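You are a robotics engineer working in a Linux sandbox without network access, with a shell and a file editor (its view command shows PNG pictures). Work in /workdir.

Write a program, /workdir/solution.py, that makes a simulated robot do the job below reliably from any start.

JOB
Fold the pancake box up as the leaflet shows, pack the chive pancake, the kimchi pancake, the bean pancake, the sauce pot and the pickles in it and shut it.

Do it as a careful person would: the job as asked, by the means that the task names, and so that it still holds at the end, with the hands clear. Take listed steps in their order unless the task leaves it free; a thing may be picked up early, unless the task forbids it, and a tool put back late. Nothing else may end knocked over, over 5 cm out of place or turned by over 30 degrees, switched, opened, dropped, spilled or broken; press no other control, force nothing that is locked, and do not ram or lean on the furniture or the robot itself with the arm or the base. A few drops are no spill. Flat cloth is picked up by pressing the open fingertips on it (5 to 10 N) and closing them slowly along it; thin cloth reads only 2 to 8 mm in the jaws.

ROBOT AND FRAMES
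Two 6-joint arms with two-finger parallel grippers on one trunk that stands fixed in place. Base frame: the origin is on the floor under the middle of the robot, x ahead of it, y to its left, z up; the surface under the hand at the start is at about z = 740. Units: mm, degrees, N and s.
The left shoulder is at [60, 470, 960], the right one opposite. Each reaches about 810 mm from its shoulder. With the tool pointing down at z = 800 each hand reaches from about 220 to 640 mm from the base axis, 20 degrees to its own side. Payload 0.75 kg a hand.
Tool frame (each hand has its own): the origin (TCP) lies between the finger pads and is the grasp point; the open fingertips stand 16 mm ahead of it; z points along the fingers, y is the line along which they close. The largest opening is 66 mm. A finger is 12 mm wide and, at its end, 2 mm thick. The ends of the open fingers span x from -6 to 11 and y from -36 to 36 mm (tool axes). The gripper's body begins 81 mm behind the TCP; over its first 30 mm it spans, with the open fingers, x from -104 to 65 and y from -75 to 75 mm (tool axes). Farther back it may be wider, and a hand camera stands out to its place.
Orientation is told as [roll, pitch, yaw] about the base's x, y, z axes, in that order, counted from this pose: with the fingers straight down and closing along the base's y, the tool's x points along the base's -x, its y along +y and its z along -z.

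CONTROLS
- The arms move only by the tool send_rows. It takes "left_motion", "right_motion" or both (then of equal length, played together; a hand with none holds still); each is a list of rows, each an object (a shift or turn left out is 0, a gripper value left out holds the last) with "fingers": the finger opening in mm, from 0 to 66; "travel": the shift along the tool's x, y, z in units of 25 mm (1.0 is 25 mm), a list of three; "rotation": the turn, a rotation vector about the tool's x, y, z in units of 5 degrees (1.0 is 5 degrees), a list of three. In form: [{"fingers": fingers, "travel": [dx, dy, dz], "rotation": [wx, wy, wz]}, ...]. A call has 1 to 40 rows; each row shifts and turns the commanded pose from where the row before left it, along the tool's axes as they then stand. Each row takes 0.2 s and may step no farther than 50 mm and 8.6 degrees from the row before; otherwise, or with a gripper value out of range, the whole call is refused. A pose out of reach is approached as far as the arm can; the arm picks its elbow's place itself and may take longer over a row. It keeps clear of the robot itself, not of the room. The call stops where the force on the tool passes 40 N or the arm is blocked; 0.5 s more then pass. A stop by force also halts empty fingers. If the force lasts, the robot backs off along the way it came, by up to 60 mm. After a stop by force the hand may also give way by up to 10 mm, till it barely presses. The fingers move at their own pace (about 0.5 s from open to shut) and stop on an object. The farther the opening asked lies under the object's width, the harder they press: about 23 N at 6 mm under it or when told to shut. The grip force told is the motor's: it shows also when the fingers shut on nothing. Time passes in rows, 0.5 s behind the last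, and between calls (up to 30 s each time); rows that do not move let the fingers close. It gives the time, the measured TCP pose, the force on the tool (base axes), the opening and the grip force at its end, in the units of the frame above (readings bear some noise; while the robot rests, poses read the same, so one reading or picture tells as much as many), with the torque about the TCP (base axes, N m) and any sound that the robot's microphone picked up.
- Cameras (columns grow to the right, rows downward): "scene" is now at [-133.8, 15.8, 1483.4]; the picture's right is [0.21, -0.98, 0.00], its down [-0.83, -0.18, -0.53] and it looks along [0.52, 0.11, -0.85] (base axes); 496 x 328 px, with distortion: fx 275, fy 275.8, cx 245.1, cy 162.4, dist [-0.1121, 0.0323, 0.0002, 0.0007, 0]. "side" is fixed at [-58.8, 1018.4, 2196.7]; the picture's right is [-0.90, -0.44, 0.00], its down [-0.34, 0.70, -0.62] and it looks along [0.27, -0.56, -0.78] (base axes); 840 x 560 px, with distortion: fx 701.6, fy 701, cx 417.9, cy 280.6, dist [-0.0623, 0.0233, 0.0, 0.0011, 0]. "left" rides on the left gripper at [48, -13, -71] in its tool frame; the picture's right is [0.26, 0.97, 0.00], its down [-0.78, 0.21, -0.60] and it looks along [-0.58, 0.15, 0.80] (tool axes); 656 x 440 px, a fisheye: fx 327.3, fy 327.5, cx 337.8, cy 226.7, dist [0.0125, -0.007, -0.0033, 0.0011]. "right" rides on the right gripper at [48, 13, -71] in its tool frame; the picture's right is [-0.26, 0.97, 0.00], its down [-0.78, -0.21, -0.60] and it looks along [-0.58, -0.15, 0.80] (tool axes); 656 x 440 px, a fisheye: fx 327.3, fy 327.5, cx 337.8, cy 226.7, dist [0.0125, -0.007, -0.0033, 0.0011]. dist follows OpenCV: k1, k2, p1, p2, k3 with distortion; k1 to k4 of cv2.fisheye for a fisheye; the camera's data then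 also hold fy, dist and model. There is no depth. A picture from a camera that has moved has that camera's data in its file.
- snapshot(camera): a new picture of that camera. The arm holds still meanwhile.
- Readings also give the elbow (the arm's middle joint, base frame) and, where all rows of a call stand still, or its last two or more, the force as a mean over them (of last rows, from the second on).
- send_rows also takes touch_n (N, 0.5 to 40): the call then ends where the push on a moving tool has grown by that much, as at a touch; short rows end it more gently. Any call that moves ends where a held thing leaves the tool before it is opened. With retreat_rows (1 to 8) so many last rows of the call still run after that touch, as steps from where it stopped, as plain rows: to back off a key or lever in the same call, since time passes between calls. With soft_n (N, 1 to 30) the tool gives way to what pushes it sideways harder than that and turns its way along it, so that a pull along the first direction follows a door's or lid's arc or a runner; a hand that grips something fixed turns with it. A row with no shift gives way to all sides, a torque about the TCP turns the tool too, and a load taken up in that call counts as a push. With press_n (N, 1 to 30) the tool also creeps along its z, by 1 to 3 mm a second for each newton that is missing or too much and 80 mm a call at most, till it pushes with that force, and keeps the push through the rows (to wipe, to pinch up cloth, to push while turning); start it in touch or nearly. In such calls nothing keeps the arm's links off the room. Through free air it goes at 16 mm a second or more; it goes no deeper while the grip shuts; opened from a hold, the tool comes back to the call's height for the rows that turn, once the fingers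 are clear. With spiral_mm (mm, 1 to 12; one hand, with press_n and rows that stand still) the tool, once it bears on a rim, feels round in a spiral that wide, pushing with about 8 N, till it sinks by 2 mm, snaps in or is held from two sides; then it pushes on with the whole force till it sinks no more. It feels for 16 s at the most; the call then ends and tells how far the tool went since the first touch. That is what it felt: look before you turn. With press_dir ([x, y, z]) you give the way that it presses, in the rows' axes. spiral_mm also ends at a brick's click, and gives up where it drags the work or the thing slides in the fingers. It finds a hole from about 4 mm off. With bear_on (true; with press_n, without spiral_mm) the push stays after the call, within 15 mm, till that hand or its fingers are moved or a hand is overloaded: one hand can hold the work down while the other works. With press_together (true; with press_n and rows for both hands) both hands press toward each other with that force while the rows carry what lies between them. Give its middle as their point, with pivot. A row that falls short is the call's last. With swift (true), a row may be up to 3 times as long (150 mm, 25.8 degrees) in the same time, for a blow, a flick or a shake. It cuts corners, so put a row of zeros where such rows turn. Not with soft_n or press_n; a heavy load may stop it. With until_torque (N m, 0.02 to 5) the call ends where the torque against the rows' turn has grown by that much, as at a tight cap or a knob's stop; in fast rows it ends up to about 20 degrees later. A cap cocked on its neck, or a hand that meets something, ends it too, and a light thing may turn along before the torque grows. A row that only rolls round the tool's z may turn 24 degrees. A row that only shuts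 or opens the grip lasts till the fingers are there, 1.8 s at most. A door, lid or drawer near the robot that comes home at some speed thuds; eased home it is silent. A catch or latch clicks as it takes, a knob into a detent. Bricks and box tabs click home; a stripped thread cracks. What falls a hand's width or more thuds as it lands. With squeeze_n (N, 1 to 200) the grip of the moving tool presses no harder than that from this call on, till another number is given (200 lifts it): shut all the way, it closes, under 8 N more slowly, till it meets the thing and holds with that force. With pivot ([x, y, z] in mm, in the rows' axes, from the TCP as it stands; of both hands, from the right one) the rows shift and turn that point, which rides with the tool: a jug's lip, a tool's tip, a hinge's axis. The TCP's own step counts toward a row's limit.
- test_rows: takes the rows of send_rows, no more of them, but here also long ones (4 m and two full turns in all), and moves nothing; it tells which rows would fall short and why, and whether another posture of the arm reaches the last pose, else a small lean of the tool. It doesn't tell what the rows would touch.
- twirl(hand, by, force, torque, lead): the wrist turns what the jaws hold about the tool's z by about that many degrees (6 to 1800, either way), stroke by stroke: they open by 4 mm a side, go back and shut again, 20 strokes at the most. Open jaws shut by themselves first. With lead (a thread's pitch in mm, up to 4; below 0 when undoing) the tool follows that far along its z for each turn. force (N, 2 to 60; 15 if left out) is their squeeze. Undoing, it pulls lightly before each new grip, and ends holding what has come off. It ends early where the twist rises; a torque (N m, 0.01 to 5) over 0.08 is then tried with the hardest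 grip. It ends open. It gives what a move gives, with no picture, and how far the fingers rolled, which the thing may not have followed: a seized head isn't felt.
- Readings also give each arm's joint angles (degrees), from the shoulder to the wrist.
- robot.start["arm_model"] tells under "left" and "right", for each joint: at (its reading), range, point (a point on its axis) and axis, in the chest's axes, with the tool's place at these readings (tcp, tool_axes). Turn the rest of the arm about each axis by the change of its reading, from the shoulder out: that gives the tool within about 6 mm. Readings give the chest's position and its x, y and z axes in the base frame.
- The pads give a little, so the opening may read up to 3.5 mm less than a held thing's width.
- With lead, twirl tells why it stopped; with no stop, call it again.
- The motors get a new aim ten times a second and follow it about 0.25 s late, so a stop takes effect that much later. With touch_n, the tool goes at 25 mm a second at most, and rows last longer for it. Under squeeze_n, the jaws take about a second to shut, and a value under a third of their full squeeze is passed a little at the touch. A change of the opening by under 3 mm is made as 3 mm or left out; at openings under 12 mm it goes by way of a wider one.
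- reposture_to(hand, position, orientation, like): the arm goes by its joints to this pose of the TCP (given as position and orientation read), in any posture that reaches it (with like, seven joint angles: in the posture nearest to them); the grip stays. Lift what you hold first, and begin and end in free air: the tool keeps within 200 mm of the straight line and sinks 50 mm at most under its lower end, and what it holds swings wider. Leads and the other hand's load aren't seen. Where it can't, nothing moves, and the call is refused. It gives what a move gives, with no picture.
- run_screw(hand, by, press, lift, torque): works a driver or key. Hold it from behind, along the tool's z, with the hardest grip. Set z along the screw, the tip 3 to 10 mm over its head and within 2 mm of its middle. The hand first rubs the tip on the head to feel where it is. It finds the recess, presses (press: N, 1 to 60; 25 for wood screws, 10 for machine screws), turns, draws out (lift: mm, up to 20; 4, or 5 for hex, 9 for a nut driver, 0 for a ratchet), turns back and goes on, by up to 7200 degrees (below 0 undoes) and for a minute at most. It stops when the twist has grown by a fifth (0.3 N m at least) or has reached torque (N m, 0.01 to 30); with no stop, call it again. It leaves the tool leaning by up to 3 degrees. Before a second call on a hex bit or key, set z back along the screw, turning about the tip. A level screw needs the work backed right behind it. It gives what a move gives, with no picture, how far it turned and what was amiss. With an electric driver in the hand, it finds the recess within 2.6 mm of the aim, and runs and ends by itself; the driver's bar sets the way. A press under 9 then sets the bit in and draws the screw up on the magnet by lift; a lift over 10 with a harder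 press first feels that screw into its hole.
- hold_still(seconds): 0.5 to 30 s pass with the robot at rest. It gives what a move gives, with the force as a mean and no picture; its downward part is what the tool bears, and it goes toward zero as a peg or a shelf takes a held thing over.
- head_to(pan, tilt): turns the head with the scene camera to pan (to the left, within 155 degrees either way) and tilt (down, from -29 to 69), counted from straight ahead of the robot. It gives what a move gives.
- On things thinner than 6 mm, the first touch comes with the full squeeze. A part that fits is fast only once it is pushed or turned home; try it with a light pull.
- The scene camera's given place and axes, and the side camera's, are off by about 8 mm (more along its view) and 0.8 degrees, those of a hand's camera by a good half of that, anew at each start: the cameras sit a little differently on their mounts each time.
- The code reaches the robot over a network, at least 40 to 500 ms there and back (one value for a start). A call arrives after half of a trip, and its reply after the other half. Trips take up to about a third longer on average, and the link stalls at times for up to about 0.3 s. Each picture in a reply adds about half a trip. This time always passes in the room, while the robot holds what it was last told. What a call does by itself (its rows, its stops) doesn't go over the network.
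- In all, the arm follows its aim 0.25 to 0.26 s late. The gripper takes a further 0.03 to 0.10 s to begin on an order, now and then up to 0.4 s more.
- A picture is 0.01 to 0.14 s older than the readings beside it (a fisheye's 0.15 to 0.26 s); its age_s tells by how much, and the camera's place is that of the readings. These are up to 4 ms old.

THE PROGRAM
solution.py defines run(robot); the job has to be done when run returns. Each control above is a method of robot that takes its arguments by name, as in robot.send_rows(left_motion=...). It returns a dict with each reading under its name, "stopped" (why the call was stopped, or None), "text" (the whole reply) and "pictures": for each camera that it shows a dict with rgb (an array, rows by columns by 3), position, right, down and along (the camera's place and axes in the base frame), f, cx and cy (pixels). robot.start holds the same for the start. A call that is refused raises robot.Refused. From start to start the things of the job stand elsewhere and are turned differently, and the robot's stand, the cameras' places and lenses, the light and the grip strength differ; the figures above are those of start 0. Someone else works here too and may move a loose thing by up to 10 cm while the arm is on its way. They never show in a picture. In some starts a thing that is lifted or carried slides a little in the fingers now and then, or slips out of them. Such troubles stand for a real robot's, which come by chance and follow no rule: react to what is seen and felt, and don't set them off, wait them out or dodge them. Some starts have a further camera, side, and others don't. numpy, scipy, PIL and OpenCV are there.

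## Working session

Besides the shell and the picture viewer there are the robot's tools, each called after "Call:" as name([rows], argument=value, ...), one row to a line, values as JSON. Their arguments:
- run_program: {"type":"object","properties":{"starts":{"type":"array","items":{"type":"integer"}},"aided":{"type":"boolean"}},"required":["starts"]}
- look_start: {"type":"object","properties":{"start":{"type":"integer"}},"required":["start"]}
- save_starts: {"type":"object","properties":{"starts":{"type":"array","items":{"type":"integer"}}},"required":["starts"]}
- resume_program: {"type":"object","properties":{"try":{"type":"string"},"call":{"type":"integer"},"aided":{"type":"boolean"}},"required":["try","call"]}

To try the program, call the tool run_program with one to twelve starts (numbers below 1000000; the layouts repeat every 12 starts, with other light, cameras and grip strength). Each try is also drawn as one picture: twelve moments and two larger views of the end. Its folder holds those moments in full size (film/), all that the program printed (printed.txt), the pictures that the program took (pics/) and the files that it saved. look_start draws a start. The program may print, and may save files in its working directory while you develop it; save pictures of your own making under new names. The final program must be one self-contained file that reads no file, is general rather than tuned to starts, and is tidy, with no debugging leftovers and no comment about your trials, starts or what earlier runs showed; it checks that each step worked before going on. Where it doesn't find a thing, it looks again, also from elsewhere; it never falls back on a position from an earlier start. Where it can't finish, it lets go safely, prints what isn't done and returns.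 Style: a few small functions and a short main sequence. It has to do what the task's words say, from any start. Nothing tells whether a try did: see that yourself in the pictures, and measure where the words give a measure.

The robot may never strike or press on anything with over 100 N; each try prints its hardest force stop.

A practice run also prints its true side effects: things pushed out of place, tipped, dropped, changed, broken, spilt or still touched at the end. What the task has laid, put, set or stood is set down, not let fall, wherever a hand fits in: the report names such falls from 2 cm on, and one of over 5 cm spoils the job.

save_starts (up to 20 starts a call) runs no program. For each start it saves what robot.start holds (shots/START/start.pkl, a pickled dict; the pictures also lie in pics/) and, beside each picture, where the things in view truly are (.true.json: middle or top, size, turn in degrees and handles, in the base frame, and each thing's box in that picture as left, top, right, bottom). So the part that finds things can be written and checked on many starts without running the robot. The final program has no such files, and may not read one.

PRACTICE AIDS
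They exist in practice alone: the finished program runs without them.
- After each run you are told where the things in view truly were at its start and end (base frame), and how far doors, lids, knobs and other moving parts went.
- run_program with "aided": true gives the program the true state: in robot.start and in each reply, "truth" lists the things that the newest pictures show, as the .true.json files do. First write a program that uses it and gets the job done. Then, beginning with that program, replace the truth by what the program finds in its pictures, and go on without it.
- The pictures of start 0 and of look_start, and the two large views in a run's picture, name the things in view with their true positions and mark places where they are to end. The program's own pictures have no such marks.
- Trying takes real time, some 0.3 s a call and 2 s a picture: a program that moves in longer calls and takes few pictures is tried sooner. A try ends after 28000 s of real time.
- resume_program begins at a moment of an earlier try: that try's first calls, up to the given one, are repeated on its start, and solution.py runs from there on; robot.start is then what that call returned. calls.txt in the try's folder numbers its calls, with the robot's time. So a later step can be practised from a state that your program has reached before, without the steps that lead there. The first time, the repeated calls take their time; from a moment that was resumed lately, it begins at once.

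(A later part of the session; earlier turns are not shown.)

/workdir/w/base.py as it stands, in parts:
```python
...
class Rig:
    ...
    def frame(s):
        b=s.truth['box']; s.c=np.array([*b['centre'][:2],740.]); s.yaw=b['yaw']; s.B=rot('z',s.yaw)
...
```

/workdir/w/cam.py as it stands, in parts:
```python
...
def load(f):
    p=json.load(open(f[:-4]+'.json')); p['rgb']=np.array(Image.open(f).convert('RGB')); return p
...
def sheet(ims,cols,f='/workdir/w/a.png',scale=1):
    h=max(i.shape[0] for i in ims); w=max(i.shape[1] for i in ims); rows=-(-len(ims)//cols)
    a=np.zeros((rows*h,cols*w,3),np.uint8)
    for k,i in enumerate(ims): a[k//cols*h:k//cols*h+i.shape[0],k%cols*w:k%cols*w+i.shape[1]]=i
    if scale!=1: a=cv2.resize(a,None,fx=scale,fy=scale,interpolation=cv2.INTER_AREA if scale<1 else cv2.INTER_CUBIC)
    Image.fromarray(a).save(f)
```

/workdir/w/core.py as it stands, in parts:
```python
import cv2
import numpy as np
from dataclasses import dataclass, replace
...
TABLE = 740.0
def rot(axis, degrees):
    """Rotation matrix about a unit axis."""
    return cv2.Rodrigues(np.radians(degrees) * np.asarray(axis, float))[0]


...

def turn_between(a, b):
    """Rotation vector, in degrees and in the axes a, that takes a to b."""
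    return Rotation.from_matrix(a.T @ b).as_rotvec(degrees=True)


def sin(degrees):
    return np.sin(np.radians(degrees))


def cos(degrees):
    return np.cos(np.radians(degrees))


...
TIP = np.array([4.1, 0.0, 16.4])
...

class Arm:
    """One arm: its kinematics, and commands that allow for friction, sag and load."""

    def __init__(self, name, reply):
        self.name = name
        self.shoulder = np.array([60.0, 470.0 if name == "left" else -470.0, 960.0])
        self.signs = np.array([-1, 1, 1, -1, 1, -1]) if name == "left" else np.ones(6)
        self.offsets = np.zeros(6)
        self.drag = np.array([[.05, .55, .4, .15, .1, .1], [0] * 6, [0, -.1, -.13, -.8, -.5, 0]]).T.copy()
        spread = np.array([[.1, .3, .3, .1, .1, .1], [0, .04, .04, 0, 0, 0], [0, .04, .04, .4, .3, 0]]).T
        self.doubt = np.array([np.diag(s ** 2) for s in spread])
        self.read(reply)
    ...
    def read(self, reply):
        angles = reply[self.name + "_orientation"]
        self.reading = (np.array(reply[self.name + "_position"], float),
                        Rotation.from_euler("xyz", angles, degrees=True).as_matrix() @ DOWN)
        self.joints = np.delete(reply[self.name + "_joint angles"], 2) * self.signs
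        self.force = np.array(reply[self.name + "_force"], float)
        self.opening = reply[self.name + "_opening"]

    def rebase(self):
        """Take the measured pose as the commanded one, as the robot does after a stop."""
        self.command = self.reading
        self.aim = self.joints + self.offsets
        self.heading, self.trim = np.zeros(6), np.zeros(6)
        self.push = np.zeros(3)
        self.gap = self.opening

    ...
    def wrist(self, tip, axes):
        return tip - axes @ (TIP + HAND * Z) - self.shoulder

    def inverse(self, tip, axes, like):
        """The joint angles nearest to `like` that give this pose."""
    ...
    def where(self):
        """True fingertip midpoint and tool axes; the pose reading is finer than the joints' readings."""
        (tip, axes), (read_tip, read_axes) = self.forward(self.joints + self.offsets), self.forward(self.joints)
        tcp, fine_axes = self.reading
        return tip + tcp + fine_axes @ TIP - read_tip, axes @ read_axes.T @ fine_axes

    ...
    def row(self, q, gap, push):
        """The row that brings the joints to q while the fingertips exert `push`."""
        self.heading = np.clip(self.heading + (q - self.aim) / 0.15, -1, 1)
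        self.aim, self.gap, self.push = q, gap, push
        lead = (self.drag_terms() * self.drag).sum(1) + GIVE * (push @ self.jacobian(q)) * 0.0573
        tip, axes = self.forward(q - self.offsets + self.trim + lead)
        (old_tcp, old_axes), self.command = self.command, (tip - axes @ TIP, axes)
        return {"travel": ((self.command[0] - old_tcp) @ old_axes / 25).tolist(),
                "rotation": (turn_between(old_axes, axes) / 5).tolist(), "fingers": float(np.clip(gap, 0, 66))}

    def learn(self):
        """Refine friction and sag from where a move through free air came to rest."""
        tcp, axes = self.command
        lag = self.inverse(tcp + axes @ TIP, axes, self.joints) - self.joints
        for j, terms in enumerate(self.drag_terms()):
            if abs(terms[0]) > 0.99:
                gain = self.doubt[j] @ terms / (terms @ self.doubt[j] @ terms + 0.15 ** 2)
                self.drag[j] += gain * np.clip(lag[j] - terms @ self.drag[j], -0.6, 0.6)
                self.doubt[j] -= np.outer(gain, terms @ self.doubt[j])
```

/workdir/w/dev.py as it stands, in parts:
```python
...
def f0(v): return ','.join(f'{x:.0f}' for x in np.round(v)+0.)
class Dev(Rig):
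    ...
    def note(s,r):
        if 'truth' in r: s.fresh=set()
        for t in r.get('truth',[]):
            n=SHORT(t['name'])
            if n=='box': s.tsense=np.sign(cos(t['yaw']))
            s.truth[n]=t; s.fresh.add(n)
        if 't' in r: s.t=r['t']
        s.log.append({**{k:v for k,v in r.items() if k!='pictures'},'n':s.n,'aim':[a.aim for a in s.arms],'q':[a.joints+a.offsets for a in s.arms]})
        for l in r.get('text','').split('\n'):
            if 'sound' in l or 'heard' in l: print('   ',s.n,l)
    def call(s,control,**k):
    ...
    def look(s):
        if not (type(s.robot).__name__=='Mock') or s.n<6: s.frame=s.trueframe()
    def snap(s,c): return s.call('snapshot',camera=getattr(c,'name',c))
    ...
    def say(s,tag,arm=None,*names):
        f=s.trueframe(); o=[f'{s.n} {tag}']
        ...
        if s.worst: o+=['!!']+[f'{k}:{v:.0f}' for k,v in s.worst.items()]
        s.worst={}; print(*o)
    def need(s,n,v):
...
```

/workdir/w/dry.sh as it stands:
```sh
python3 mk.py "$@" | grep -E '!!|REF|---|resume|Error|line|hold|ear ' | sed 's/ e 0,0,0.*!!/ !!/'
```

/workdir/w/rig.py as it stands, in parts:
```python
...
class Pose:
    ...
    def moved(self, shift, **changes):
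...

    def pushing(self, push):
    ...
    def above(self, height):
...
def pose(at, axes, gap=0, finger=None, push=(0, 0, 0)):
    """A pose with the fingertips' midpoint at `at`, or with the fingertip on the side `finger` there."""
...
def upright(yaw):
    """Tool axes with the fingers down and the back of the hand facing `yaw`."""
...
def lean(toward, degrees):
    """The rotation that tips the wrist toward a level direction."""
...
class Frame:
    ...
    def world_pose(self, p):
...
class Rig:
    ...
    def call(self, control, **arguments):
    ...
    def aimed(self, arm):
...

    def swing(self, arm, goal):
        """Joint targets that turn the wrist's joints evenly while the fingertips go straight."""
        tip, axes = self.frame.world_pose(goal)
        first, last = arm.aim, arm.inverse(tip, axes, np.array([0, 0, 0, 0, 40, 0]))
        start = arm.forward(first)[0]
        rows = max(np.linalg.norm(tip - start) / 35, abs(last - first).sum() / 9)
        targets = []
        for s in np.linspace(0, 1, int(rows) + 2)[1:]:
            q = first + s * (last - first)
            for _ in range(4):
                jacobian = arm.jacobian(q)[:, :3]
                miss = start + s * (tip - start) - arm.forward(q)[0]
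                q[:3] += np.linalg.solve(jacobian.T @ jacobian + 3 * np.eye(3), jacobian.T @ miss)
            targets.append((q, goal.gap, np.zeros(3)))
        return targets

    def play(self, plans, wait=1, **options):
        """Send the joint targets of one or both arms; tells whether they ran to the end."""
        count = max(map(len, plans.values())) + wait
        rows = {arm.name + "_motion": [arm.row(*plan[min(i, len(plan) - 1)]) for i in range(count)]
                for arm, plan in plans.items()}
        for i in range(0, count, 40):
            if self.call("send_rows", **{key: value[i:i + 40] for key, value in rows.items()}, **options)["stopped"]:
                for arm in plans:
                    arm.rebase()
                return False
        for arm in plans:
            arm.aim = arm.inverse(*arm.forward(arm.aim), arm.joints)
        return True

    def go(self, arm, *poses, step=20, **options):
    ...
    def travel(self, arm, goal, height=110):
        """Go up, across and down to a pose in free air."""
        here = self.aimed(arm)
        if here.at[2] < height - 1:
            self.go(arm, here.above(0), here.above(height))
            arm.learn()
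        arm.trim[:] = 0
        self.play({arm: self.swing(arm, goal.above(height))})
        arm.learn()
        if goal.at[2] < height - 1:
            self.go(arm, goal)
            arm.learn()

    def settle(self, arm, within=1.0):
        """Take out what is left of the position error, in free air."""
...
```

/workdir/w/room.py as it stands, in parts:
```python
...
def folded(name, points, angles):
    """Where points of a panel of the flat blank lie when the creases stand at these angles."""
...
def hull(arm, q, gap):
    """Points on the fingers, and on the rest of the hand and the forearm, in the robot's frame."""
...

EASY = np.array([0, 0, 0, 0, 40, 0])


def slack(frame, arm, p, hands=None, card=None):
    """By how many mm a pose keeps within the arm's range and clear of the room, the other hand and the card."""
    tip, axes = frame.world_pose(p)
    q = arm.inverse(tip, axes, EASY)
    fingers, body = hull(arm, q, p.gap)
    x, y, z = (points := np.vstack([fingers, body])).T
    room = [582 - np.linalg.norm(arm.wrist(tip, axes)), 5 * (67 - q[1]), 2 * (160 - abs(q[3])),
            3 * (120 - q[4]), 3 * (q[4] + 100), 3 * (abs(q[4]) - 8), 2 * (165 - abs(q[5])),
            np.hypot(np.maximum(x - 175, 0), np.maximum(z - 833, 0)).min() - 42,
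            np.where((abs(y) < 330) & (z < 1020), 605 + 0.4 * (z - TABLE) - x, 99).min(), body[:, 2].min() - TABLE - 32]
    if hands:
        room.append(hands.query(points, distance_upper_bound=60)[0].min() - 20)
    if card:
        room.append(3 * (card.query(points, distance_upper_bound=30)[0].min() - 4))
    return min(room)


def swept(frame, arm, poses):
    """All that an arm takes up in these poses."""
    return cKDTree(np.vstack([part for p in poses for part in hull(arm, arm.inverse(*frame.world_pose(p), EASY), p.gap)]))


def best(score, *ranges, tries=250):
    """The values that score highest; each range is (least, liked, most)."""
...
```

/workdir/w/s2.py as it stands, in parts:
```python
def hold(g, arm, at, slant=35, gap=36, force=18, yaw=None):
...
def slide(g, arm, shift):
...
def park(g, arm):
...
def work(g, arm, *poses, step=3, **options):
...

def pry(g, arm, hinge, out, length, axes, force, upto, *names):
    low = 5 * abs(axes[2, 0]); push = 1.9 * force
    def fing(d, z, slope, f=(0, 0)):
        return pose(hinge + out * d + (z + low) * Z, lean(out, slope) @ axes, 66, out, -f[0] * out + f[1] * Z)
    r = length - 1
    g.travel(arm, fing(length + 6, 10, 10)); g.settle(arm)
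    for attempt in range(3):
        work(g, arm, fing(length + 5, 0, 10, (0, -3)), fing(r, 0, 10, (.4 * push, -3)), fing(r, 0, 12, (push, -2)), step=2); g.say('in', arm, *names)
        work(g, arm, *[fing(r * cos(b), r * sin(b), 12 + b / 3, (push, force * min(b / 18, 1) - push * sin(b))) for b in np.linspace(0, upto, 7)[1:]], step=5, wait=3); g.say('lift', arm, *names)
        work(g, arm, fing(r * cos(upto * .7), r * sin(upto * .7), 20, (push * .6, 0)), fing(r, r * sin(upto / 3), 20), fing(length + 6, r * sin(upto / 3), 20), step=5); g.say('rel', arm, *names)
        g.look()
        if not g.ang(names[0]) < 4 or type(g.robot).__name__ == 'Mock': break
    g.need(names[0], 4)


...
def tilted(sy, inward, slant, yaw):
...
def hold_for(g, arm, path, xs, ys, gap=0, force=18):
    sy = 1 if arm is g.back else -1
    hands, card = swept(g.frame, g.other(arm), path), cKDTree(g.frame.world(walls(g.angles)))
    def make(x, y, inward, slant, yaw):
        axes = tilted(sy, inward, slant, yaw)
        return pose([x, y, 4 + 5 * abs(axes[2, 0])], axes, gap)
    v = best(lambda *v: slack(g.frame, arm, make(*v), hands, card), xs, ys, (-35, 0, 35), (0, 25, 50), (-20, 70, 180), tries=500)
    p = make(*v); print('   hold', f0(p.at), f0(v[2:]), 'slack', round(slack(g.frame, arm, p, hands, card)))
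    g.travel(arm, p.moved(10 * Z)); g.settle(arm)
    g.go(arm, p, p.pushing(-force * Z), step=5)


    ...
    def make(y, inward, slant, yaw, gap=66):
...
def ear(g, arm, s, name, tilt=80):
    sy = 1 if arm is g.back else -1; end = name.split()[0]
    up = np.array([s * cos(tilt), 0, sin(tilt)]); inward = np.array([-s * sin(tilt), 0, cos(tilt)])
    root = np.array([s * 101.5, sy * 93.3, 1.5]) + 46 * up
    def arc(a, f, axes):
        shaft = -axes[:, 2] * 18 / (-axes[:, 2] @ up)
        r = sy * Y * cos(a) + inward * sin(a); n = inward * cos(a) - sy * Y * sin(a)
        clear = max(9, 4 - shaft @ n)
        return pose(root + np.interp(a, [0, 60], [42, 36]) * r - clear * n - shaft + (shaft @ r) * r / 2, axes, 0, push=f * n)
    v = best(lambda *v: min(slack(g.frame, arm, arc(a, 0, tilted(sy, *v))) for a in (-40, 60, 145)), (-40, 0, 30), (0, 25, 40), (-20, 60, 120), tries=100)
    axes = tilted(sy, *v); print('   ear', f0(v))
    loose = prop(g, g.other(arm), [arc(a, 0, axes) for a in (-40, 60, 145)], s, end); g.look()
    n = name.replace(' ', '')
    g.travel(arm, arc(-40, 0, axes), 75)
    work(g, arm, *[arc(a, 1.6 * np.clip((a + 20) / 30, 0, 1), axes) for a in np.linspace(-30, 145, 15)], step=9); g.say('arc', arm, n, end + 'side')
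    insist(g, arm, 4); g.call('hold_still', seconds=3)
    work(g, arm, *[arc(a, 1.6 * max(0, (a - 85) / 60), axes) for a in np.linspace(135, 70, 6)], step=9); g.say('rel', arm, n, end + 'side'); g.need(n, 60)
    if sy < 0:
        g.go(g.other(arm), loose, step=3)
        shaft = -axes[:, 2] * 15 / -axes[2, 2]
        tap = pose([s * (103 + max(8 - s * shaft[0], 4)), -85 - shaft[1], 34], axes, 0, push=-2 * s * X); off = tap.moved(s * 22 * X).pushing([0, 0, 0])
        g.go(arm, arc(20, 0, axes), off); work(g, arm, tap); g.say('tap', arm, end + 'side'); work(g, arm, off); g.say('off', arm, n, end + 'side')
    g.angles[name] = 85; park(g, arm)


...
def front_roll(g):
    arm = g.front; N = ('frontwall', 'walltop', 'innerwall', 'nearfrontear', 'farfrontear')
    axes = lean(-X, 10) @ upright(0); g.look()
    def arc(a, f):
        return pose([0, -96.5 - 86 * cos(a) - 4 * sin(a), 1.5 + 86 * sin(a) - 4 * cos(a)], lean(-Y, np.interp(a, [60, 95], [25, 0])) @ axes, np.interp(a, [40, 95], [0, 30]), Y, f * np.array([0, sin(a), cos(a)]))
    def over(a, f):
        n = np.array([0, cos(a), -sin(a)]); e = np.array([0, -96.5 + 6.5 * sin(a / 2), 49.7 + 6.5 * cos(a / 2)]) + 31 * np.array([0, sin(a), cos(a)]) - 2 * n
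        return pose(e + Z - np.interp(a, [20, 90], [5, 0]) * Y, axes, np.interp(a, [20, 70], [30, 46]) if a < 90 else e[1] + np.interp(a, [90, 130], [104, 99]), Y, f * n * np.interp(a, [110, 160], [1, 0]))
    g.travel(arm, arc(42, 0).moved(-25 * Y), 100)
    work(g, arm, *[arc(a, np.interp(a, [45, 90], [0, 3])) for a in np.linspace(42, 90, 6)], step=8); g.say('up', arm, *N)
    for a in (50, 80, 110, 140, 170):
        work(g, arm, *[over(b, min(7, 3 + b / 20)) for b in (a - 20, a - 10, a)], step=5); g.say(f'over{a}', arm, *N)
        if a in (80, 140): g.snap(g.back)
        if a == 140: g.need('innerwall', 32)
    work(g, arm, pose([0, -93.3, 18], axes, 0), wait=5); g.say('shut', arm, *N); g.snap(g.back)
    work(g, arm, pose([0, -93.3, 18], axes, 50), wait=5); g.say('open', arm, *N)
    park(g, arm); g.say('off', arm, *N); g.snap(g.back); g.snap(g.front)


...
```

View /workdir/w/a.png

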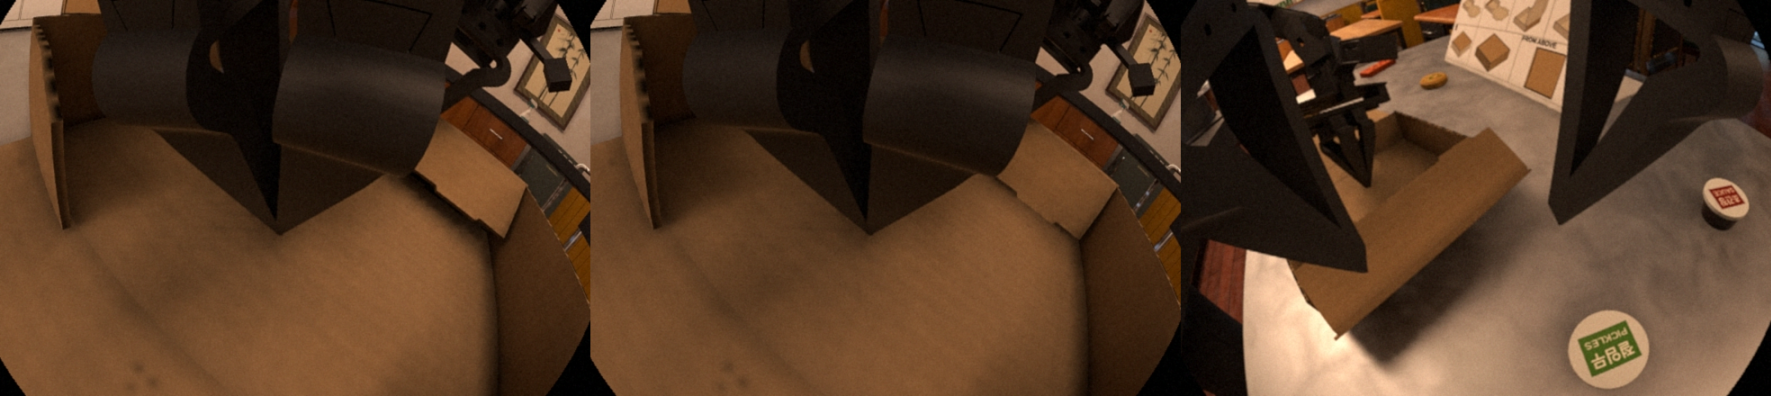

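```bash
cd /workdir/w; python3 - <<'E'
s=open('s2.py').read()
a=s.index("    for a in (50, 80, 110, 140, 170):"); b=s.index("STEPS =")
s=s[:a]+'''    work(g, arm, *[over(b, min(7, 3 + b / 20)) for b in range(30, 141, 10)], step=5); g.say('over', arm, *N)
    work(g, arm, pose([0, -85, 20], axes, 28), pose([0, -85, 7], axes, 28, push=-5 * Z), step=3); g.say('down', arm, *N)
    work(g, arm, pose([0, -93.3, 7], axes, 8), pose([0, -93.3, 7], axes, 0), step=2, wait=5); g.say('shut', arm, *N); g.snap(g.back)
    work(g, arm, pose([0, -93.3, 4], axes, 0, push=-6 * Z), step=2, wait=5); g.say('press', arm, *N)
    work(g, arm, pose([0, -93.3, 8], axes, 22), wait=5); g.say('open', arm, *N)
    park(g, arm); g.say('off', arm, *N); g.snap(g.back); g.snap(g.front)


'''+s[b:]
s=s.replace("+ 31 * np.array","+ 34 * np.array")
open('s2.py','w').write(s)
E
sh dry.sh s2.py dry=7 | tail -2; python3 mk.py s2.py resume=027:front_over
```

```text
   hold -62,64,15 28,29,90 slack 15
   hold 2,39,6 11,28,65 slack 15
resume 027_start7 call 136
```

Call:
resume_program(try="027_start7", call=136, aided=true)

```text
start 7: the program ran to its end; ended at 375 s after 14 calls; force stops 0; side effects: none; picture: runs/028_start7/film.png
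truly, at the start (base frame, mm): pancake box middle [477.0, -37.0, 741.0], turned 20.0 degrees; chive pancake middle [349.0, 373.0, 748.0], turned -29.0 degrees; pancake box inside top [476.0, -35.0, 743.0], turned 20.0 degrees; kimchi pancake middle [580.0, 500.0, 748.0], turned -153.0 degrees; bean pancake middle [636.0, 223.0, 748.0], turned -170.0 degrees; sauce pot middle [712.0, -292.0, 752.0], turned 151.0 degrees; pickles middle [528.0, -303.0, 752.0], turned 162.0 degrees; pancake box lid flap middle [356.0, 289.0, 741.0], turned to 0.0 degrees (shut 90.0, open 0.0); pancake box lid middle [395.0, 185.0, 741.0], turned to 0.0 degrees (shut 90.0, open 0.0); pancake box right lid wing middle [502.0, 228.0, 741.0], turned to 0.0 degrees (shut 90.0, open 0.0); pancake box left lid wing middle [285.0, 148.0, 741.0], turned to 0.0 degrees (shut 90.0, open 0.0); pancake box back wall middle [435.0, 77.0, 741.0], turned to -0.0 degrees (shut 90.0, open 0.0); pancake box left side middle [359.0, -80.0, 741.0], turned to 0.0 degrees (shut 90.0, open 0.0); pancake box right back ear middle [553.0, 120.0, 741.0], turned to 0.0 degrees (shut 90.0, open 0.0); pancake box left back ear middle [317.0, 32.0, 741.0], turned to 0.0 degrees (shut 90.0, open 0.0); pancake box left front ear middle [401.0, -195.0, 741.0], turned to -0.0 degrees (shut 90.0, open 0.0)
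truly, at the end (base frame, mm): pancake box middle [450.0, -70.0, 741.0], turned 16.0 degrees; chive pancake middle [349.0, 373.0, 748.0], turned -29.0 degrees; pancake box inside top [450.0, -68.0, 743.0], turned 16.0 degrees; kimchi pancake middle [580.0, 500.0, 748.0], turned -153.0 degrees; bean pancake middle [636.0, 223.0, 748.0], turned -170.0 degrees; sauce pot middle [712.0, -292.0, 752.0], turned 151.0 degrees; pickles middle [528.0, -303.0, 752.0], turned 162.0 degrees; pancake box right back ear middle [495.0, 44.0, 765.0], turned to 82.5 degrees (shut 90.0, open 0.0); pancake box back wall middle [417.0, 46.0, 742.0], turned to 0.1 degrees (shut 90.0, open 0.0); pancake box right side middle [548.0, -42.0, 766.0], turned to 90.0 degrees (shut 90.0, open 0.0); pancake box left back ear middle [350.0, 2.0, 767.0], turned to 81.0 degrees (shut 90.0, open 0.0); pancake box left side middle [352.0, -99.0, 766.0], turned to 87.3 degrees (shut 90.0, open 0.0); pancake box inner wall middle [480.0, -171.0, 799.0], turned to 39.3 degrees (shut 90.0, open 0.0); pancake box wall top middle [486.0, -191.0, 782.0], turned to 55.1 degrees (shut 90.0, open 0.0); pancake box right front ear middle [546.0, -141.0, 766.0], turned to 87.3 degrees (shut 90.0, open 0.0); pancake box front wall middle [482.0, -177.0, 760.0], turned to 51.3 degrees (shut 90.0, open 0.0)
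truly, parts that move: pancake box lid flap turns from 90 (shut) to 0 (open) degrees: 0 at the start, 0 to 0 on the way, 0 at the end; pancake box lid turns from 90 (shut) to 0 (open) degrees: 0 at the start, 0 to 0 on the way, 0 at the end; pancake box right lid wing turns from 90 (shut) to 0 (open) degrees: 0 at the start, 0 to 0 on the way, 0 at the end; pancake box left lid wing turns from 90 (shut) to 0 (open) degrees: 0 at the start, 0 to 0 on the way, 0 at the end; pancake box back wall turns from 90 (shut) to 0 (open) degrees: -0 at the start, -0 to 0.1 on the way, 0.1 at the end; pancake box left side turns from 90 (shut) to 0 (open) degrees: 0 at the start, 0 to 87.3 on the way, 87.3 at the end; pancake box right back ear turns from 90 (shut) to 0 (open) degrees: 0 at the start, 0 to 82.5 on the way, 82.5 at the end; pancake box left back ear turns from 90 (shut) to 0 (open) degrees: 0 at the start, 0 to 81 on the way, 81 at the end
140 up at -1,-109,89 e -1,5,3 P 0,3,0 F -7,-4,1 g27 box 0,0,0,0 frontwall=90.5 walltop=5.7 innerwall=4.8 nearfrontear=90 farfrontear=90
141 over at -1,-84,30 e -1,-1,2 P 0,-2,-2 F 0,2,9 g32 box 0,0,0,0 frontwall=88.6 walltop=97.6 innerwall=35.5 nearfrontear=90.5 farfrontear=89.5
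  STOP 142 stopped in row 5 (right hand): the held thing left the tool; the commanded pose is now the
142 down at 1,-86,20 e 0,-1,0 P 0,0,0 F -2,1,3 g27 box 0,0,0,0 frontwall=88.9 walltop=97.3 innerwall=52.6 nearfrontear=90.1 farfrontear=89.6
143 shut at 6,-87,20 e 6,6,13 P 0,0,0 F 1,1,9 g19 box 3,2,1,0 frontwall=88.7 walltop=90.6 innerwall=71 nearfrontear=89.5 farfrontear=89.5
145 press at 6,-87,20 e 6,6,16 P 0,0,-6 F -3,-1,20 g19 box 3,2,1,0 frontwall=88.7 walltop=89.2 innerwall=73.2 nearfrontear=89.5 farfrontear=89.5
146 open at 4,-91,20 e 4,3,12 P 0,0,0 F 5,3,-1 g22 box 1,-2,1,0 frontwall=88.5 walltop=90.3 innerwall=67.8 nearfrontear=89.5 farfrontear=89.5
  STOP 147 stopped in row 8 (right hand): the held thing left the tool; the commanded pose is now the
148 off at -17,-200,140 e 3,0,10 P 0,0,0 F 8,2,-1 g66 box 2,-12,0,0 frontwall=51.3 walltop=55.1 innerwall=39.3 nearfrontear=nan farfrontear=87.3
150 == front_roll box 2,-12,0,0
```

```bash
cd /workdir/w; python3 - <<'E'
s=open('core.py').read()
a=s.index("        (old_tcp, old_axes), self.command = "); b=s.index("    def learn(self):")
s=s[:a]+'''        old_tcp, old_axes = self.command
        shift, turn = capped(tip - axes @ TIP - old_tcp, 48), capped(turn_between(old_axes, axes), 8.3)
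        self.command = (old_tcp + shift, old_axes @ rot(turn, 1))
        return {"travel": (shift @ old_axes / 25).tolist(), "rotation": (turn / 5).tolist(),
                "fingers": float(np.clip(gap, 0, 66))}

'''+s[b:]
s=s.replace('''def turn_between''','''def capped(v, most):
    return v * min(1, most / (np.linalg.norm(v) + 1e-12))


def turn_between''',1)
s=s.replace("import cv2\n","import re\nimport cv2\n",1)
open('core.py','w').write(s)
s=open('rig.py').read()
a=s.index("        count = max(map(len, plans.values())) + wait"); b=s.index("        for arm in plans:\n            arm.aim = arm.inverse")
s=s[:a]+'''        done, count = 0, max(map(len, plans.values())) + wait
        while done < count:
            batch = range(done, min(done + 40, count))
            rows = {arm.name + "_motion": [arm.row(*plan[min(i, len(plan) - 1)]) for i in batch]
                    for arm, plan in plans.items()}
            stop = self.call("send_rows", **rows, **options)["stopped"]
            if stop and "left the tool" in stop and not carrying:
                for arm in plans:
                    arm.command = arm.reading
                done += max(1, int(re.findall(r"\\d+", stop + " 1")[0]))
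            elif stop:
                for arm in plans:
                    arm.rebase()
                return False
            else:
                done += 40
'''+s[b:]
s=s.replace("def play(self, plans, wait=1, **options):","def play(self, plans, wait=1, carrying=False, **options):")
open('rig.py','w').write(s)
E
python3 - <<'E'
import pickle
L=pickle.load(open('/workdir/runs/028_start7/log.pkl','rb'))
for r in L:
    if r['n'] in(141,142,143): print(r['n'],r['stopped'],r['left_position'],r['left_force'],r['right_grip_force'])
E
sh dry.sh s2.py dry=7 | tail -1; python3 mk.py s2.py resume=027:front_over
```

```text
141 None [445.6, -12.6, 761.0] [1.7, -3.0, 21.1] 0.9
142 stopped in row 5 (right hand): the held thing left the tool; the commanded pose is now the measured one [445.6, -12.6, 761.1] [-2.5, 3.9, 4.4] 2.1
143 None [446.5, -13.0, 762.1] [0.2, -0.3, -4.3] 28.9
   hold 2,39,6 11,28,65 slack 15
resume 027_start7 call 136
```

Call:
resume_program(try="027_start7", call=136, aided=true)

```text
start 7: the program ran to its end; ended at 375 s after 15 calls; force stops 0; side effects: jeon box is still touched; picture: runs/029_start7/film.png
truly, at the start (base frame, mm): pancake box middle [477.0, -37.0, 741.0], turned 20.0 degrees; chive pancake middle [349.0, 373.0, 748.0], turned -29.0 degrees; pancake box inside top [476.0, -35.0, 743.0], turned 20.0 degrees; kimchi pancake middle [580.0, 500.0, 748.0], turned -153.0 degrees; bean pancake middle [636.0, 223.0, 748.0], turned -170.0 degrees; sauce pot middle [712.0, -292.0, 752.0], turned 151.0 degrees; pickles middle [528.0, -303.0, 752.0], turned 162.0 degrees; pancake box lid flap middle [356.0, 289.0, 741.0], turned to 0.0 degrees (shut 90.0, open 0.0); pancake box lid middle [395.0, 185.0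, 741.0], turned to 0.0 degrees (shut 90.0, open 0.0); pancake box right lid wing middle [502.0, 228.0, 741.0], turned to 0.0 degrees (shut 90.0, open 0.0); pancake box left lid wing middle [285.0, 148.0, 741.0], turned to 0.0 degrees (shut 90.0, open 0.0); pancake box back wall middle [435.0, 77.0, 741.0], turned to -0.0 degrees (shut 90.0, open 0.0); pancake box left side middle [359.0, -80.0, 741.0], turned to 0.0 degrees (shut 90.0, open 0.0); pancake box right back ear middle [553.0, 120.0, 741.0], turned to 0.0 degrees (shut 90.0, open 0.0); pancake box left back ear middle [317.0, 32.0, 741.0], turned to 0.0 degrees (shut 90.0, open 0.0); pancake box left front ear middle [401.0, -195.0, 741.0], turned to -0.0 degrees (shut 90.0, open 0.0)
truly, at the end (base frame, mm): pancake box middle [446.0, -59.0, 741.0], turned 16.0 degrees; chive pancake middle [349.0, 373.0, 748.0], turned -29.0 degrees; pancake box inside top [446.0, -57.0, 743.0], turned 16.0 degrees; kimchi pancake middle [580.0, 500.0, 748.0], turned -153.0 degrees; bean pancake middle [636.0, 223.0, 748.0], turned -170.0 degrees; sauce pot middle [712.0, -292.0, 752.0], turned 151.0 degrees; pickles middle [528.0, -303.0, 752.0], turned 162.0 degrees; pancake box back wall middle [412.0, 57.0, 741.0], turned to 0.0 degrees (shut 90.0, open 0.0); pancake box right back ear middle [491.0, 55.0, 765.0], turned to 82.5 degrees (shut 90.0, open 0.0); pancake box right side middle [543.0, -31.0, 766.0], turned to 90.0 degrees (shut 90.0, open 0.0); pancake box left back ear middle [346.0, 14.0, 766.0], turned to 81.0 degrees (shut 90.0, open 0.0); pancake box left side middle [348.0, -87.0, 766.0], turned to 88.6 degrees (shut 90.0, open 0.0); pancake box inner wall middle [471.0, -145.0, 767.0], turned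 to 100.6 degrees (shut 90.0, open 0.0); pancake box wall top middle [472.0, -149.0, 790.0], turned to 78.3 degrees (shut 90.0, open 0.0); pancake box front wall middle [473.0, -152.0, 766.0], turned to 89.5 degrees (shut 90.0, open 0.0); pancake box left front ear middle [402.0, -169.0, 766.0], turned to 89.6 degrees (shut 90.0, open 0.0)
truly, parts that move: pancake box lid flap turns from 90 (shut) to 0 (open) degrees: 0 at the start, 0 to 0 on the way, 0 at the end; pancake box lid turns from 90 (shut) to 0 (open) degrees: 0 at the start, 0 to 0 on the way, 0 at the end; pancake box right lid wing turns from 90 (shut) to 0 (open) degrees: 0 at the start, 0 to 0 on the way, 0 at the end; pancake box left lid wing turns from 90 (shut) to 0 (open) degrees: 0 at the start, 0 to 0 on the way, 0 at the end; pancake box back wall turns from 90 (shut) to 0 (open) degrees: -0 at the start, -0 to -0 on the way, 0 at the end; pancake box left side turns from 90 (shut) to 0 (open) degrees: 0 at the start, 0 to 88.6 on the way, 88.6 at the end; pancake box right back ear turns from 90 (shut) to 0 (open) degrees: 0 at the start, 0 to 82.5 on the way, 82.5 at the end; pancake box left back ear turns from 90 (shut) to 0 (open) degrees: 0 at the start, 0 to 81 on the way, 81 at the end
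140 up at -1,-110,89 e -1,5,2 P 0,3,0 F -7,-3,0 g27 box 0,0,0,0 frontwall=90.5 walltop=5.7 innerwall=4.8 nearfrontear=90 farfrontear=90
141 over at -1,-85,30 e -1,-2,2 P 0,-2,-2 F -3,0,9 g32 box 0,0,0,0 frontwall=88.7 walltop=97.7 innerwall=36.6 nearfrontear=90.6 farfrontear=89.5
  STOP 142 stopped in row 5 (right hand): the held thing left the tool; the commanded pose is now the
143 down at 1,-86,12 e 1,-1,5 P 0,0,-5 F -4,-2,7 g28 box 0,0,0,0 frontwall=89.1 walltop=97.5 innerwall=57.8 nearfrontear=89.8 farfrontear=89.6
144 shut at 3,-94,13 e 3,-1,6 P 0,0,0 F 5,2,-8 g8 box 1,0,0,0 frontwall=89.9 walltop=72.7 innerwall=108 nearfrontear=89.6 farfrontear=89.6
146 press at 3,-94,12 e 3,-1,8 P 0,0,-6 F -2,-2,9 g8 box 1,0,0,0 frontwall=89.9 walltop=72.8 innerwall=107 nearfrontear=89.6 farfrontear=89.6
147 open at 1,-94,14 e 1,-1,6 P 0,0,0 F 0,0,-5 g21 box 1,0,0,0 frontwall=89.6 walltop=77.7 innerwall=101 nearfrontear=89.6 farfrontear=89.6
149 off at -18,-200,138 e 2,0,8 P 0,0,0 F 9,1,-2 g65 box 1,0,0,0 frontwall=89.5 walltop=78.3 innerwall=101 nearfrontear=nan farfrontear=89.6
151 == front_roll box 1,0,0,0
```

```bash
cd /workdir/w
python3 - <<'E'
s=open('s2.py').read()
b=s.index("STEPS =")
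s=s[:b]+'''def front_press(g):
    arm = g.front; N = ('frontwall', 'walltop', 'innerwall')
    g.angles.update({'front': 90, 'top': 90, 'inner': 90, 'near side': 90, 'far side': 90})
    p = pose([0, -93.3, 54], lean(-X, 10) @ upright(0), 0)
    g.travel(arm, p.moved(8 * Z)); g.settle(arm)
    for f in (10, 20, 30):
        g.go(arm, p.pushing(-f * Z), step=3, wait=3); g.say(f'press{f}', arm, *N)
    park(g, arm); g.say('off', arm, *N); park(g, g.back)


def back_up(g):
    arm = g.back; N = ('backwall', 'lid', 'lidflap'); L = 271.5
    hold(g, g.front, (0, 20), 25, 50); slide(g, g.front, np.array([10, -40, 0]))
    axes = upright(0)
    pry(g, arm, np.array([0, 96.5, 0]), Y, L, axes, 1.2, 36, *N, push=7)
    def arc(a, f):
        e = np.array([L * cos(a) + 1.5 * sin(a), 1.5 + L * sin(a) - 1.5 * cos(a)]); b = max(a, 50)
        d, z = e - min(np.interp(a, [20, 70], [12, 20]), e[1]) * np.array([cos(b), sin(b)])
        return pose([0, 96.5 + d, z + 1], lean(Y, np.interp(a, [50, 95], [35, 10])) @ axes, 60, Y)
    work(g, arm, arc(3, 0).moved(12 * Y), step=8)
    work(g, arm, *[arc(a, 0) for a in np.linspace(3, 103, 14)], step=14, wait=15); g.say('up', arm, *N); g.snap('side'); g.say('', arm, *N)
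    work(g, arm, *[arc(a, 0) for a in np.linspace(95, 38, 8)], step=14)
    p = g.aimed(arm); g.go(arm, p.moved(-50 * p.axes[:, 2])); g.snap('scene'); g.say('rel', arm, *N); g.need('backwall', 30)
    g.angles['back'] = 47


def twist(g, name, spots, betas, most, sink=0):
    arm = g.back; n = name.replace(' ', 'lid').replace('flap', 'lidflap'); g.look()
    def grip(a, x, beta, flip, gap=0):
        angles = {**g.angles, name: a, 'back': g.angles['back'] - sink * np.clip((a - 60) / (most - 60), 0, 1)}
        z = rot(Z, beta) @ -Y; y = Z if flip > 0 else -Z; at = np.array([x, spots[1], 1.5])
        points = folded(name, np.array([at, at + np.cross(y, z), at + y, at + z]), angles)
        return pose(points[0], (points[1:] - points[0]).T, gap)
    score = lambda *v: min(slack(g.frame, arm, grip(a, *v)) for a in np.linspace(0, most, 6))
    v = best(score, spots[0], betas, (-1, 0, 1), tries=150); print('   ear', name, f0(v), round(score(*v)))
    p = grip(0, *v, 60); off = p.moved(-50 * p.axes[:, 2])
    g.travel(arm, off, 240); g.go(arm, p); g.settle(arm)
    g.go(arm, grip(0, *v), wait=4); g.say('grip', arm, n, 'lid', 'backwall')
    g.go(arm, *[grip(a, *v) for a in np.linspace(0, most, 15)[1:]], wait=20); g.say('twist', arm, n, 'lid', 'backwall'); g.snap('side')
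    g.go(arm, *[grip(a, *v) for a in np.linspace(most, 78, 7)[1:]])
    p = grip(78, *v, 24); g.go(arm, p, wait=3); g.go(arm, p.moved(-45 * p.axes[:, 2])); g.say('rel', arm, n, 'lid', 'backwall')
    g.angles[name] = 78


def wings(g):
    twist(g, 'far wing', ((124,) * 3, 290), (-30, 0, 20), 148)
    twist(g, 'near wing', ((-124,) * 3, 290), (-20, 0, 30), 148)


def flap(g):
    twist(g, 'flap', ((-60, -30, 0), 342), (0, 20, 60), 138, 15)
    g.travel(g.back, pose([-50, 250, 260], upright(0), 66), 260); g.snap('scene'); g.say('end', None, 'lidflap', 'lid', 'backwall', 'farlidwing', 'nearlidwing')


STEPS = [warm, near_side, far_side, back_ears, front_ears, front_up, front_over, front_roll, front_press, back_up, wings, flap]
'''
s=s.replace("force, upto, *names):\n    low = 5 * abs(axes[2, 0]); push = 1.9 * force","force, upto, *names, push=0):\n    low = 5 * abs(axes[2, 0]); push = push or 1.9 * force")
open('s2.py','w').write(s)
s=open('dev.py').read()
s=s.replace("if 'sound' in l or 'heard' in l:","if l and not l.startswith(('t:','left','right','chest','head','stopped')) and 'picture' not in l and s.n>6:")
open('dev.py','w').write(s)
E
sh dry.sh s2.py dry=7 | tail -12; python3 mk.py s2.py resume=029:front_roll
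```

```text
147 up at -21,80,225 !! Breach:-5
151 rel at 0,306,215 !! Breach:-5
   ear far wing 124,0,0 44
   ear near wing -124,-16,0 15
167 grip at -124,228,143 !! Bq6:-4
169 twist at -74,218,153 !! Bq6:-4 Bq4:-4
173 rel at -100,248,184 !! Bq4:-4
   ear flap 0,48,-1 13
178 grip at 0,264,181 !! Bsing:1
180 twist at 0,279,127 !! Bq5:-11 hands:21
184 rel at -34,241,198 !! Bq5:-9 hands:21
188 end box 40,40,0,0 lidflap=0 lid=0 backwall=-0 farlidwing=0 nearlidwing=0 !! Bq5:1 Bsing:1
resume 029_start7 call 151
```

```bash
cd /workdir/w; python3 - <<'E'
s=open('room.py').read()
a=s.index("def slack("); b=s.index("def swept(")
s=s[:a]+'''def slack(frame, arm, poses, hands=None, card=None):
    """By how many mm a path keeps within the arm's range and clear of the room, the other hand and the card."""
    room, last = [], EASY
    for p in poses:
        tip, axes = frame.world_pose(p)
        q = arm.inverse(tip, axes, last)
        fingers, body = hull(arm, q, p.gap)
        x, y, z = (points := np.vstack([fingers, body])).T
        room += [582 - np.linalg.norm(arm.wrist(tip, axes)), 5 * (67 - q[1]), 2 * (160 - abs(q[3])),
                 3 * (120 - q[4]), 3 * (q[4] + 100), 3 * (abs(q[4]) - 8), 2 * (165 - abs(q[5])),
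                 np.hypot(np.maximum(x - 175, 0), np.maximum(z - 833, 0)).min() - 42,
                 np.where((abs(y) < 330) & (z < 1020), 605 + 0.4 * (z - TABLE) - x, 99).min(),
                 body[:, 2].min() - TABLE - 32]
        if last is not EASY:
            room.append(90 - abs(q - last).max())
        if hands:
            room.append(hands.query(points, distance_upper_bound=60)[0].min() - 20)
        if card:
            room.append(3 * (card.query(points, distance_upper_bound=30)[0].min() - 4))
        last = q
    return min(room)


'''+s[b:]
open('room.py','w').write(s)
s=open('s2.py').read()
s=s.replace("slack(g.frame, arm, make(*v), hands, card)","slack(g.frame, arm, [make(*v)], hands, card)").replace("slack(g.frame, arm, p, hands, card)","slack(g.frame, arm, [p], hands, card)")
s=s.replace("min(slack(g.frame, arm, arc(a, 0, tilted(sy, *v))) for a in (-40, 60, 145))","slack(g.frame, arm, [arc(a, 0, tilted(sy, *v)) for a in (-40, 60, 145)])")
s=s.replace("min(slack(g.frame, arm, grip(a, *v)) for a in np.linspace(0, most, 6))","slack(g.frame, arm, [grip(a, *v) for a in np.linspace(0, most, 6)], hands)")
s=s.replace("    v = best(score, spots[0], betas, (-1, 0, 1), tries=150);","    hands = swept(g.frame, g.front, [g.aimed(g.front)])\n    v = max((best(score, spots[0], betas, (f, f, f), tries=80) for f in (-1, 1)), key=lambda v: score(*v));")
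s=s.replace("[50, 95], [35, 10]","[50, 95], [35, 28]").replace("hold(g, g.front, (0, 20), 25, 50)","hold(g, g.front, (0, 0), 32, 50)")
open('s2.py','w').write(s)
E
sh dry.sh s2.py dry=7 | tail -7; python3 mk.py s2.py resume=029:front_roll
```

```text
   ear near wing -124,-16,1 16
167 grip at -124,228,143 !! Bq6:-4
169 twist at -74,218,153 !! Bq6:-4 Bq4:-4
173 rel at -100,248,184 !! Bq4:-5
   ear flap 0,38,1 -9
180 twist at 0,279,127 !! Bq5:3 Bplat:33
184 rel at -28,239,203 !! Bq5:5 Bplat:39
resume 029_start7 call 151
```

```bash
cd /workdir/w; python3 - <<'E'
s=open('rig.py').read()
s=s.replace("def swing(self, arm, goal):","def swing(self, arm, goal, like):").replace("arm.inverse(tip, axes, np.array([0, 0, 0, 0, 40, 0]))","arm.inverse(tip, axes, like)")
s=s.replace("self.swing(arm, goal.above(height))","self.swing(arm, goal.above(height), arm.inverse(*self.frame.world_pose(goal), EASY))")
open('rig.py','w').write(s)
s=open('room.py').read().replace("EASY = np.array([0, 0, 0, 0, 40, 0])\n\n\n",""); open('room.py','w').write(s)
s=open('core.py').read().replace("\n\n\nclass Arm:","\nEASY = np.array([0, 0, 0, 0, 40, 0])\n\n\nclass Arm:"); open('core.py','w').write(s)
s=open('s2.py').read()
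s=s.replace("[grip(a, *v) for a in np.linspace(0, most, 6)], hands)","[(p := grip(0, *v, 60)).moved(-50 * p.axes[:, 2])] + [grip(a, *v) for a in np.linspace(0, most, 6)], hands)").replace("(0, 20, 60), 138, 15","(0, 20, 60), 138, 22")
open('s2.py','w').write(s)
E
sh dry.sh s2.py dry=7 | tail -7; python3 mk.py s2.py resume=029:front_roll
```

```text
   ear far wing 124,0,-1 44
   ear near wing -124,-16,1 16
168 grip at -124,228,143 !! Bsing:1
   ear flap -9,29,1 -7
179 grip at -9,264,181 !! Bsing:0
181 twist at -9,293,103 !! Bq5:4 Bplat:36
185 rel at -31,242,202 !! Bq5:6 Bplat:41
resume 029_start7 call 151
```

Call:
resume_program(try="029_start7", call=151, aided=true)

```text
start 7: the program ran to its end; ended at 460 s after 29 calls; force stops 0; side effects: jeon box is still touched; picture: runs/030_start7/film.png
truly, at the start (base frame, mm): pancake box middle [477.0, -37.0, 741.0], turned 20.0 degrees; chive pancake middle [349.0, 373.0, 748.0], turned -29.0 degrees; pancake box inside top [476.0, -35.0, 743.0], turned 20.0 degrees; kimchi pancake middle [580.0, 500.0, 748.0], turned -153.0 degrees; bean pancake middle [636.0, 223.0, 748.0], turned -170.0 degrees; sauce pot middle [712.0, -292.0, 752.0], turned 151.0 degrees; pickles middle [528.0, -303.0, 752.0], turned 162.0 degrees; pancake box lid flap middle [356.0, 289.0, 741.0], turned to 0.0 degrees (shut 90.0, open 0.0); pancake box lid middle [395.0, 185.0, 741.0], turned to 0.0 degrees (shut 90.0, open 0.0); pancake box right lid wing middle [502.0, 228.0, 741.0], turned to 0.0 degrees (shut 90.0, open 0.0); pancake box left lid wing middle [285.0, 148.0, 741.0], turned to 0.0 degrees (shut 90.0, open 0.0); pancake box back wall middle [435.0, 77.0, 741.0], turned to -0.0 degrees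 (shut 90.0, open 0.0); pancake box left side middle [359.0, -80.0, 741.0], turned to 0.0 degrees (shut 90.0, open 0.0); pancake box right back ear middle [553.0, 120.0, 741.0], turned to 0.0 degrees (shut 90.0, open 0.0); pancake box left back ear middle [317.0, 32.0, 741.0], turned to 0.0 degrees (shut 90.0, open 0.0); pancake box left front ear middle [401.0, -195.0, 741.0], turned to -0.0 degrees (shut 90.0, open 0.0)
truly, at the end (base frame, mm): pancake box middle [462.0, -92.0, 741.0], turned 17.0 degrees; chive pancake middle [349.0, 373.0, 748.0], turned -29.0 degrees; pancake box inside top [461.0, -91.0, 743.0], turned 17.0 degrees; kimchi pancake middle [580.0, 500.0, 748.0], turned -153.0 degrees; bean pancake middle [636.0, 223.0, 748.0], turned -170.0 degrees; sauce pot middle [712.0, -292.0, 752.0], turned 151.0 degrees; pickles middle [528.0, -303.0, 752.0], turned 162.0 degrees; pancake box inner wall middle [488.0, -178.0, 767.0], turned to 94.8 degrees (shut 90.0, open 0.0); pancake box front wall middle [491.0, -185.0, 766.0], turned to 89.4 degrees (shut 90.0, open 0.0); pancake box wall top middle [490.0, -182.0, 790.0], turned to 84.3 degrees (shut 90.0, open 0.0); pancake box left side middle [364.0, -122.0, 766.0], turned to 88.8 degrees (shut 90.0, open 0.0); pancake box right side middle [559.0, -62.0, 766.0], turned to 89.6 degrees (shut 90.0, open 0.0); pancake box left front ear middle [420.0, -203.0, 766.0], turned to 89.6 degrees (shut 90.0, open 0.0); pancake box left back ear middle [361.0, -22.0, 766.0], turned to 81.5 degrees (shut 90.0, open 0.0); pancake box right back ear middle [505.0, 22.0, 766.0], turned to 83.1 degrees (shut 90.0, open 0.0); pancake box back wall middle [426.0, 23.0, 743.0], turned to 3.4 degrees (shut 90.0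, open 0.0)
truly, parts that move: pancake box lid flap turns from 90 (shut) to 0 (open) degrees: 0 at the start, 0 to 0.7 on the way, 0.7 at the end; pancake box lid turns from 90 (shut) to 0 (open) degrees: 0 at the start, 0 to 4.1 on the way, 4.1 at the end; pancake box right lid wing turns from 90 (shut) to 0 (open) degrees: 0 at the start, 0 to 0 on the way, 0 at the end; pancake box left lid wing turns from 90 (shut) to 0 (open) degrees: 0 at the start, 0 to 0 on the way, 0 at the end; pancake box back wall turns from 90 (shut) to 0 (open) degrees: -0 at the start, -0 to 3.4 on the way, 3.4 at the end; pancake box left side turns from 90 (shut) to 0 (open) degrees: 0 at the start, 0 to 88.9 on the way, 88.8 at the end; pancake box right back ear turns from 90 (shut) to 0 (open) degrees: 0 at the start, 0 to 83.1 on the way, 83.1 at the end; pancake box left back ear turns from 90 (shut) to 0 (open) degrees: 0 at the start, 0 to 81.5 on the way, 81.5 at the end
    155 heard: click, click
155 press10 at -4,-95,53 e -4,-2,-1 P 0,0,-10 F -3,-1,17 g0 box 1,0,0,0 frontwall=89.6 walltop=80.5 innerwall=98.5
156 press20 at -4,-95,53 e -4,-2,-1 P 0,0,-20 F -2,-2,26 g0 box 1,0,0,0 frontwall=90.3 walltop=81.7 innerwall=97.3
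157 press30 at -4,-95,53 e -4,-2,-1 P 0,0,-30 F -3,-3,32 g0 box 1,0,0,0 frontwall=90.2 walltop=84 innerwall=95.1
159 off at -19,-199,137 e 1,1,7 P 0,0,0 F 7,1,-2 g66 box 1,0,0,0 frontwall=89.4 walltop=84.3 innerwall=94.8
161 == front_press box 1,0,0,0
165 slid at 10,-45,6 e 0,-5,0 P 0,0,-18 F 5,2,9 g50 box 8,-36,1,0
171 in at 1,332,8 e 1,-2,1 P 0,-7,-2 F 4,4,2 g66 box -1,-1,0,0 backwall=nan lid=-0 lidflap=-0
172 lift at -5,278,174 e -5,-7,2 P 0,-7,-3 F 0,-1,-4 g66 box -1,-1,0,0 backwall=nan lid=nan lidflap=nan
173 rel at -2,341,67 e -2,-2,-1 P 0,0,0 F 4,-4,-2 g66 box -1,-1,0,0 backwall=nan lid=nan lidflap=0.7
176 up at -7,34,255 e 1,0,1 P 0,0,0 F -3,8,0 g60 box 0,0,0,0 backwall=nan lid=nan lidflap=nan
    177 taken
177  at -7,34,255 e 1,0,1 P 0,0,0 F -3,8,0 g60 box 0,0,0,0 backwall=nan lid=nan lidflap=nan
    180 taken
180 rel at -1,304,213 e -1,-1,-2 P 0,0,0 F 4,-4,-3 g60 box 0,0,0,0 backwall=3.4 lid=nan lidflap=nan
ABORT
```

```bash
cd /workdir/w; ls ../runs/030*/film; sed -n '168,180p' ../runs/030*/calls.txt | tr '\n' ';'; python3 - <<'E'
from cam import *
import glob
fs=sorted(glob.glob('/workdir/runs/030*/film/*'))[-5:-1]
sheet([np.array(Image.open(f).convert('RGB')) for f in fs],2,scale=1.2)
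E
```

```text
00_328s.png
01_345s.png
02_345s.png
03_364s.png
04_384s.png
05_406s.png
06_406s.png
07_433s.png
08_458s.png
09_460s.png
10_460s.png
11_460s.png
168 418.9 s send_rows;169 419.9 s send_rows;170 420.9 s send_rows;171 424.1 s send_rows;172 432.6 s send_rows;173 438.6 s send_rows;174 440.6 s send_rows;175 449.3 s send_rows;176 452.9 s send_rows;177 453.0 s snapshot;178 458.5 s send_rows;179 460.0 s send_rows;180 460.1 s snapshot;
```

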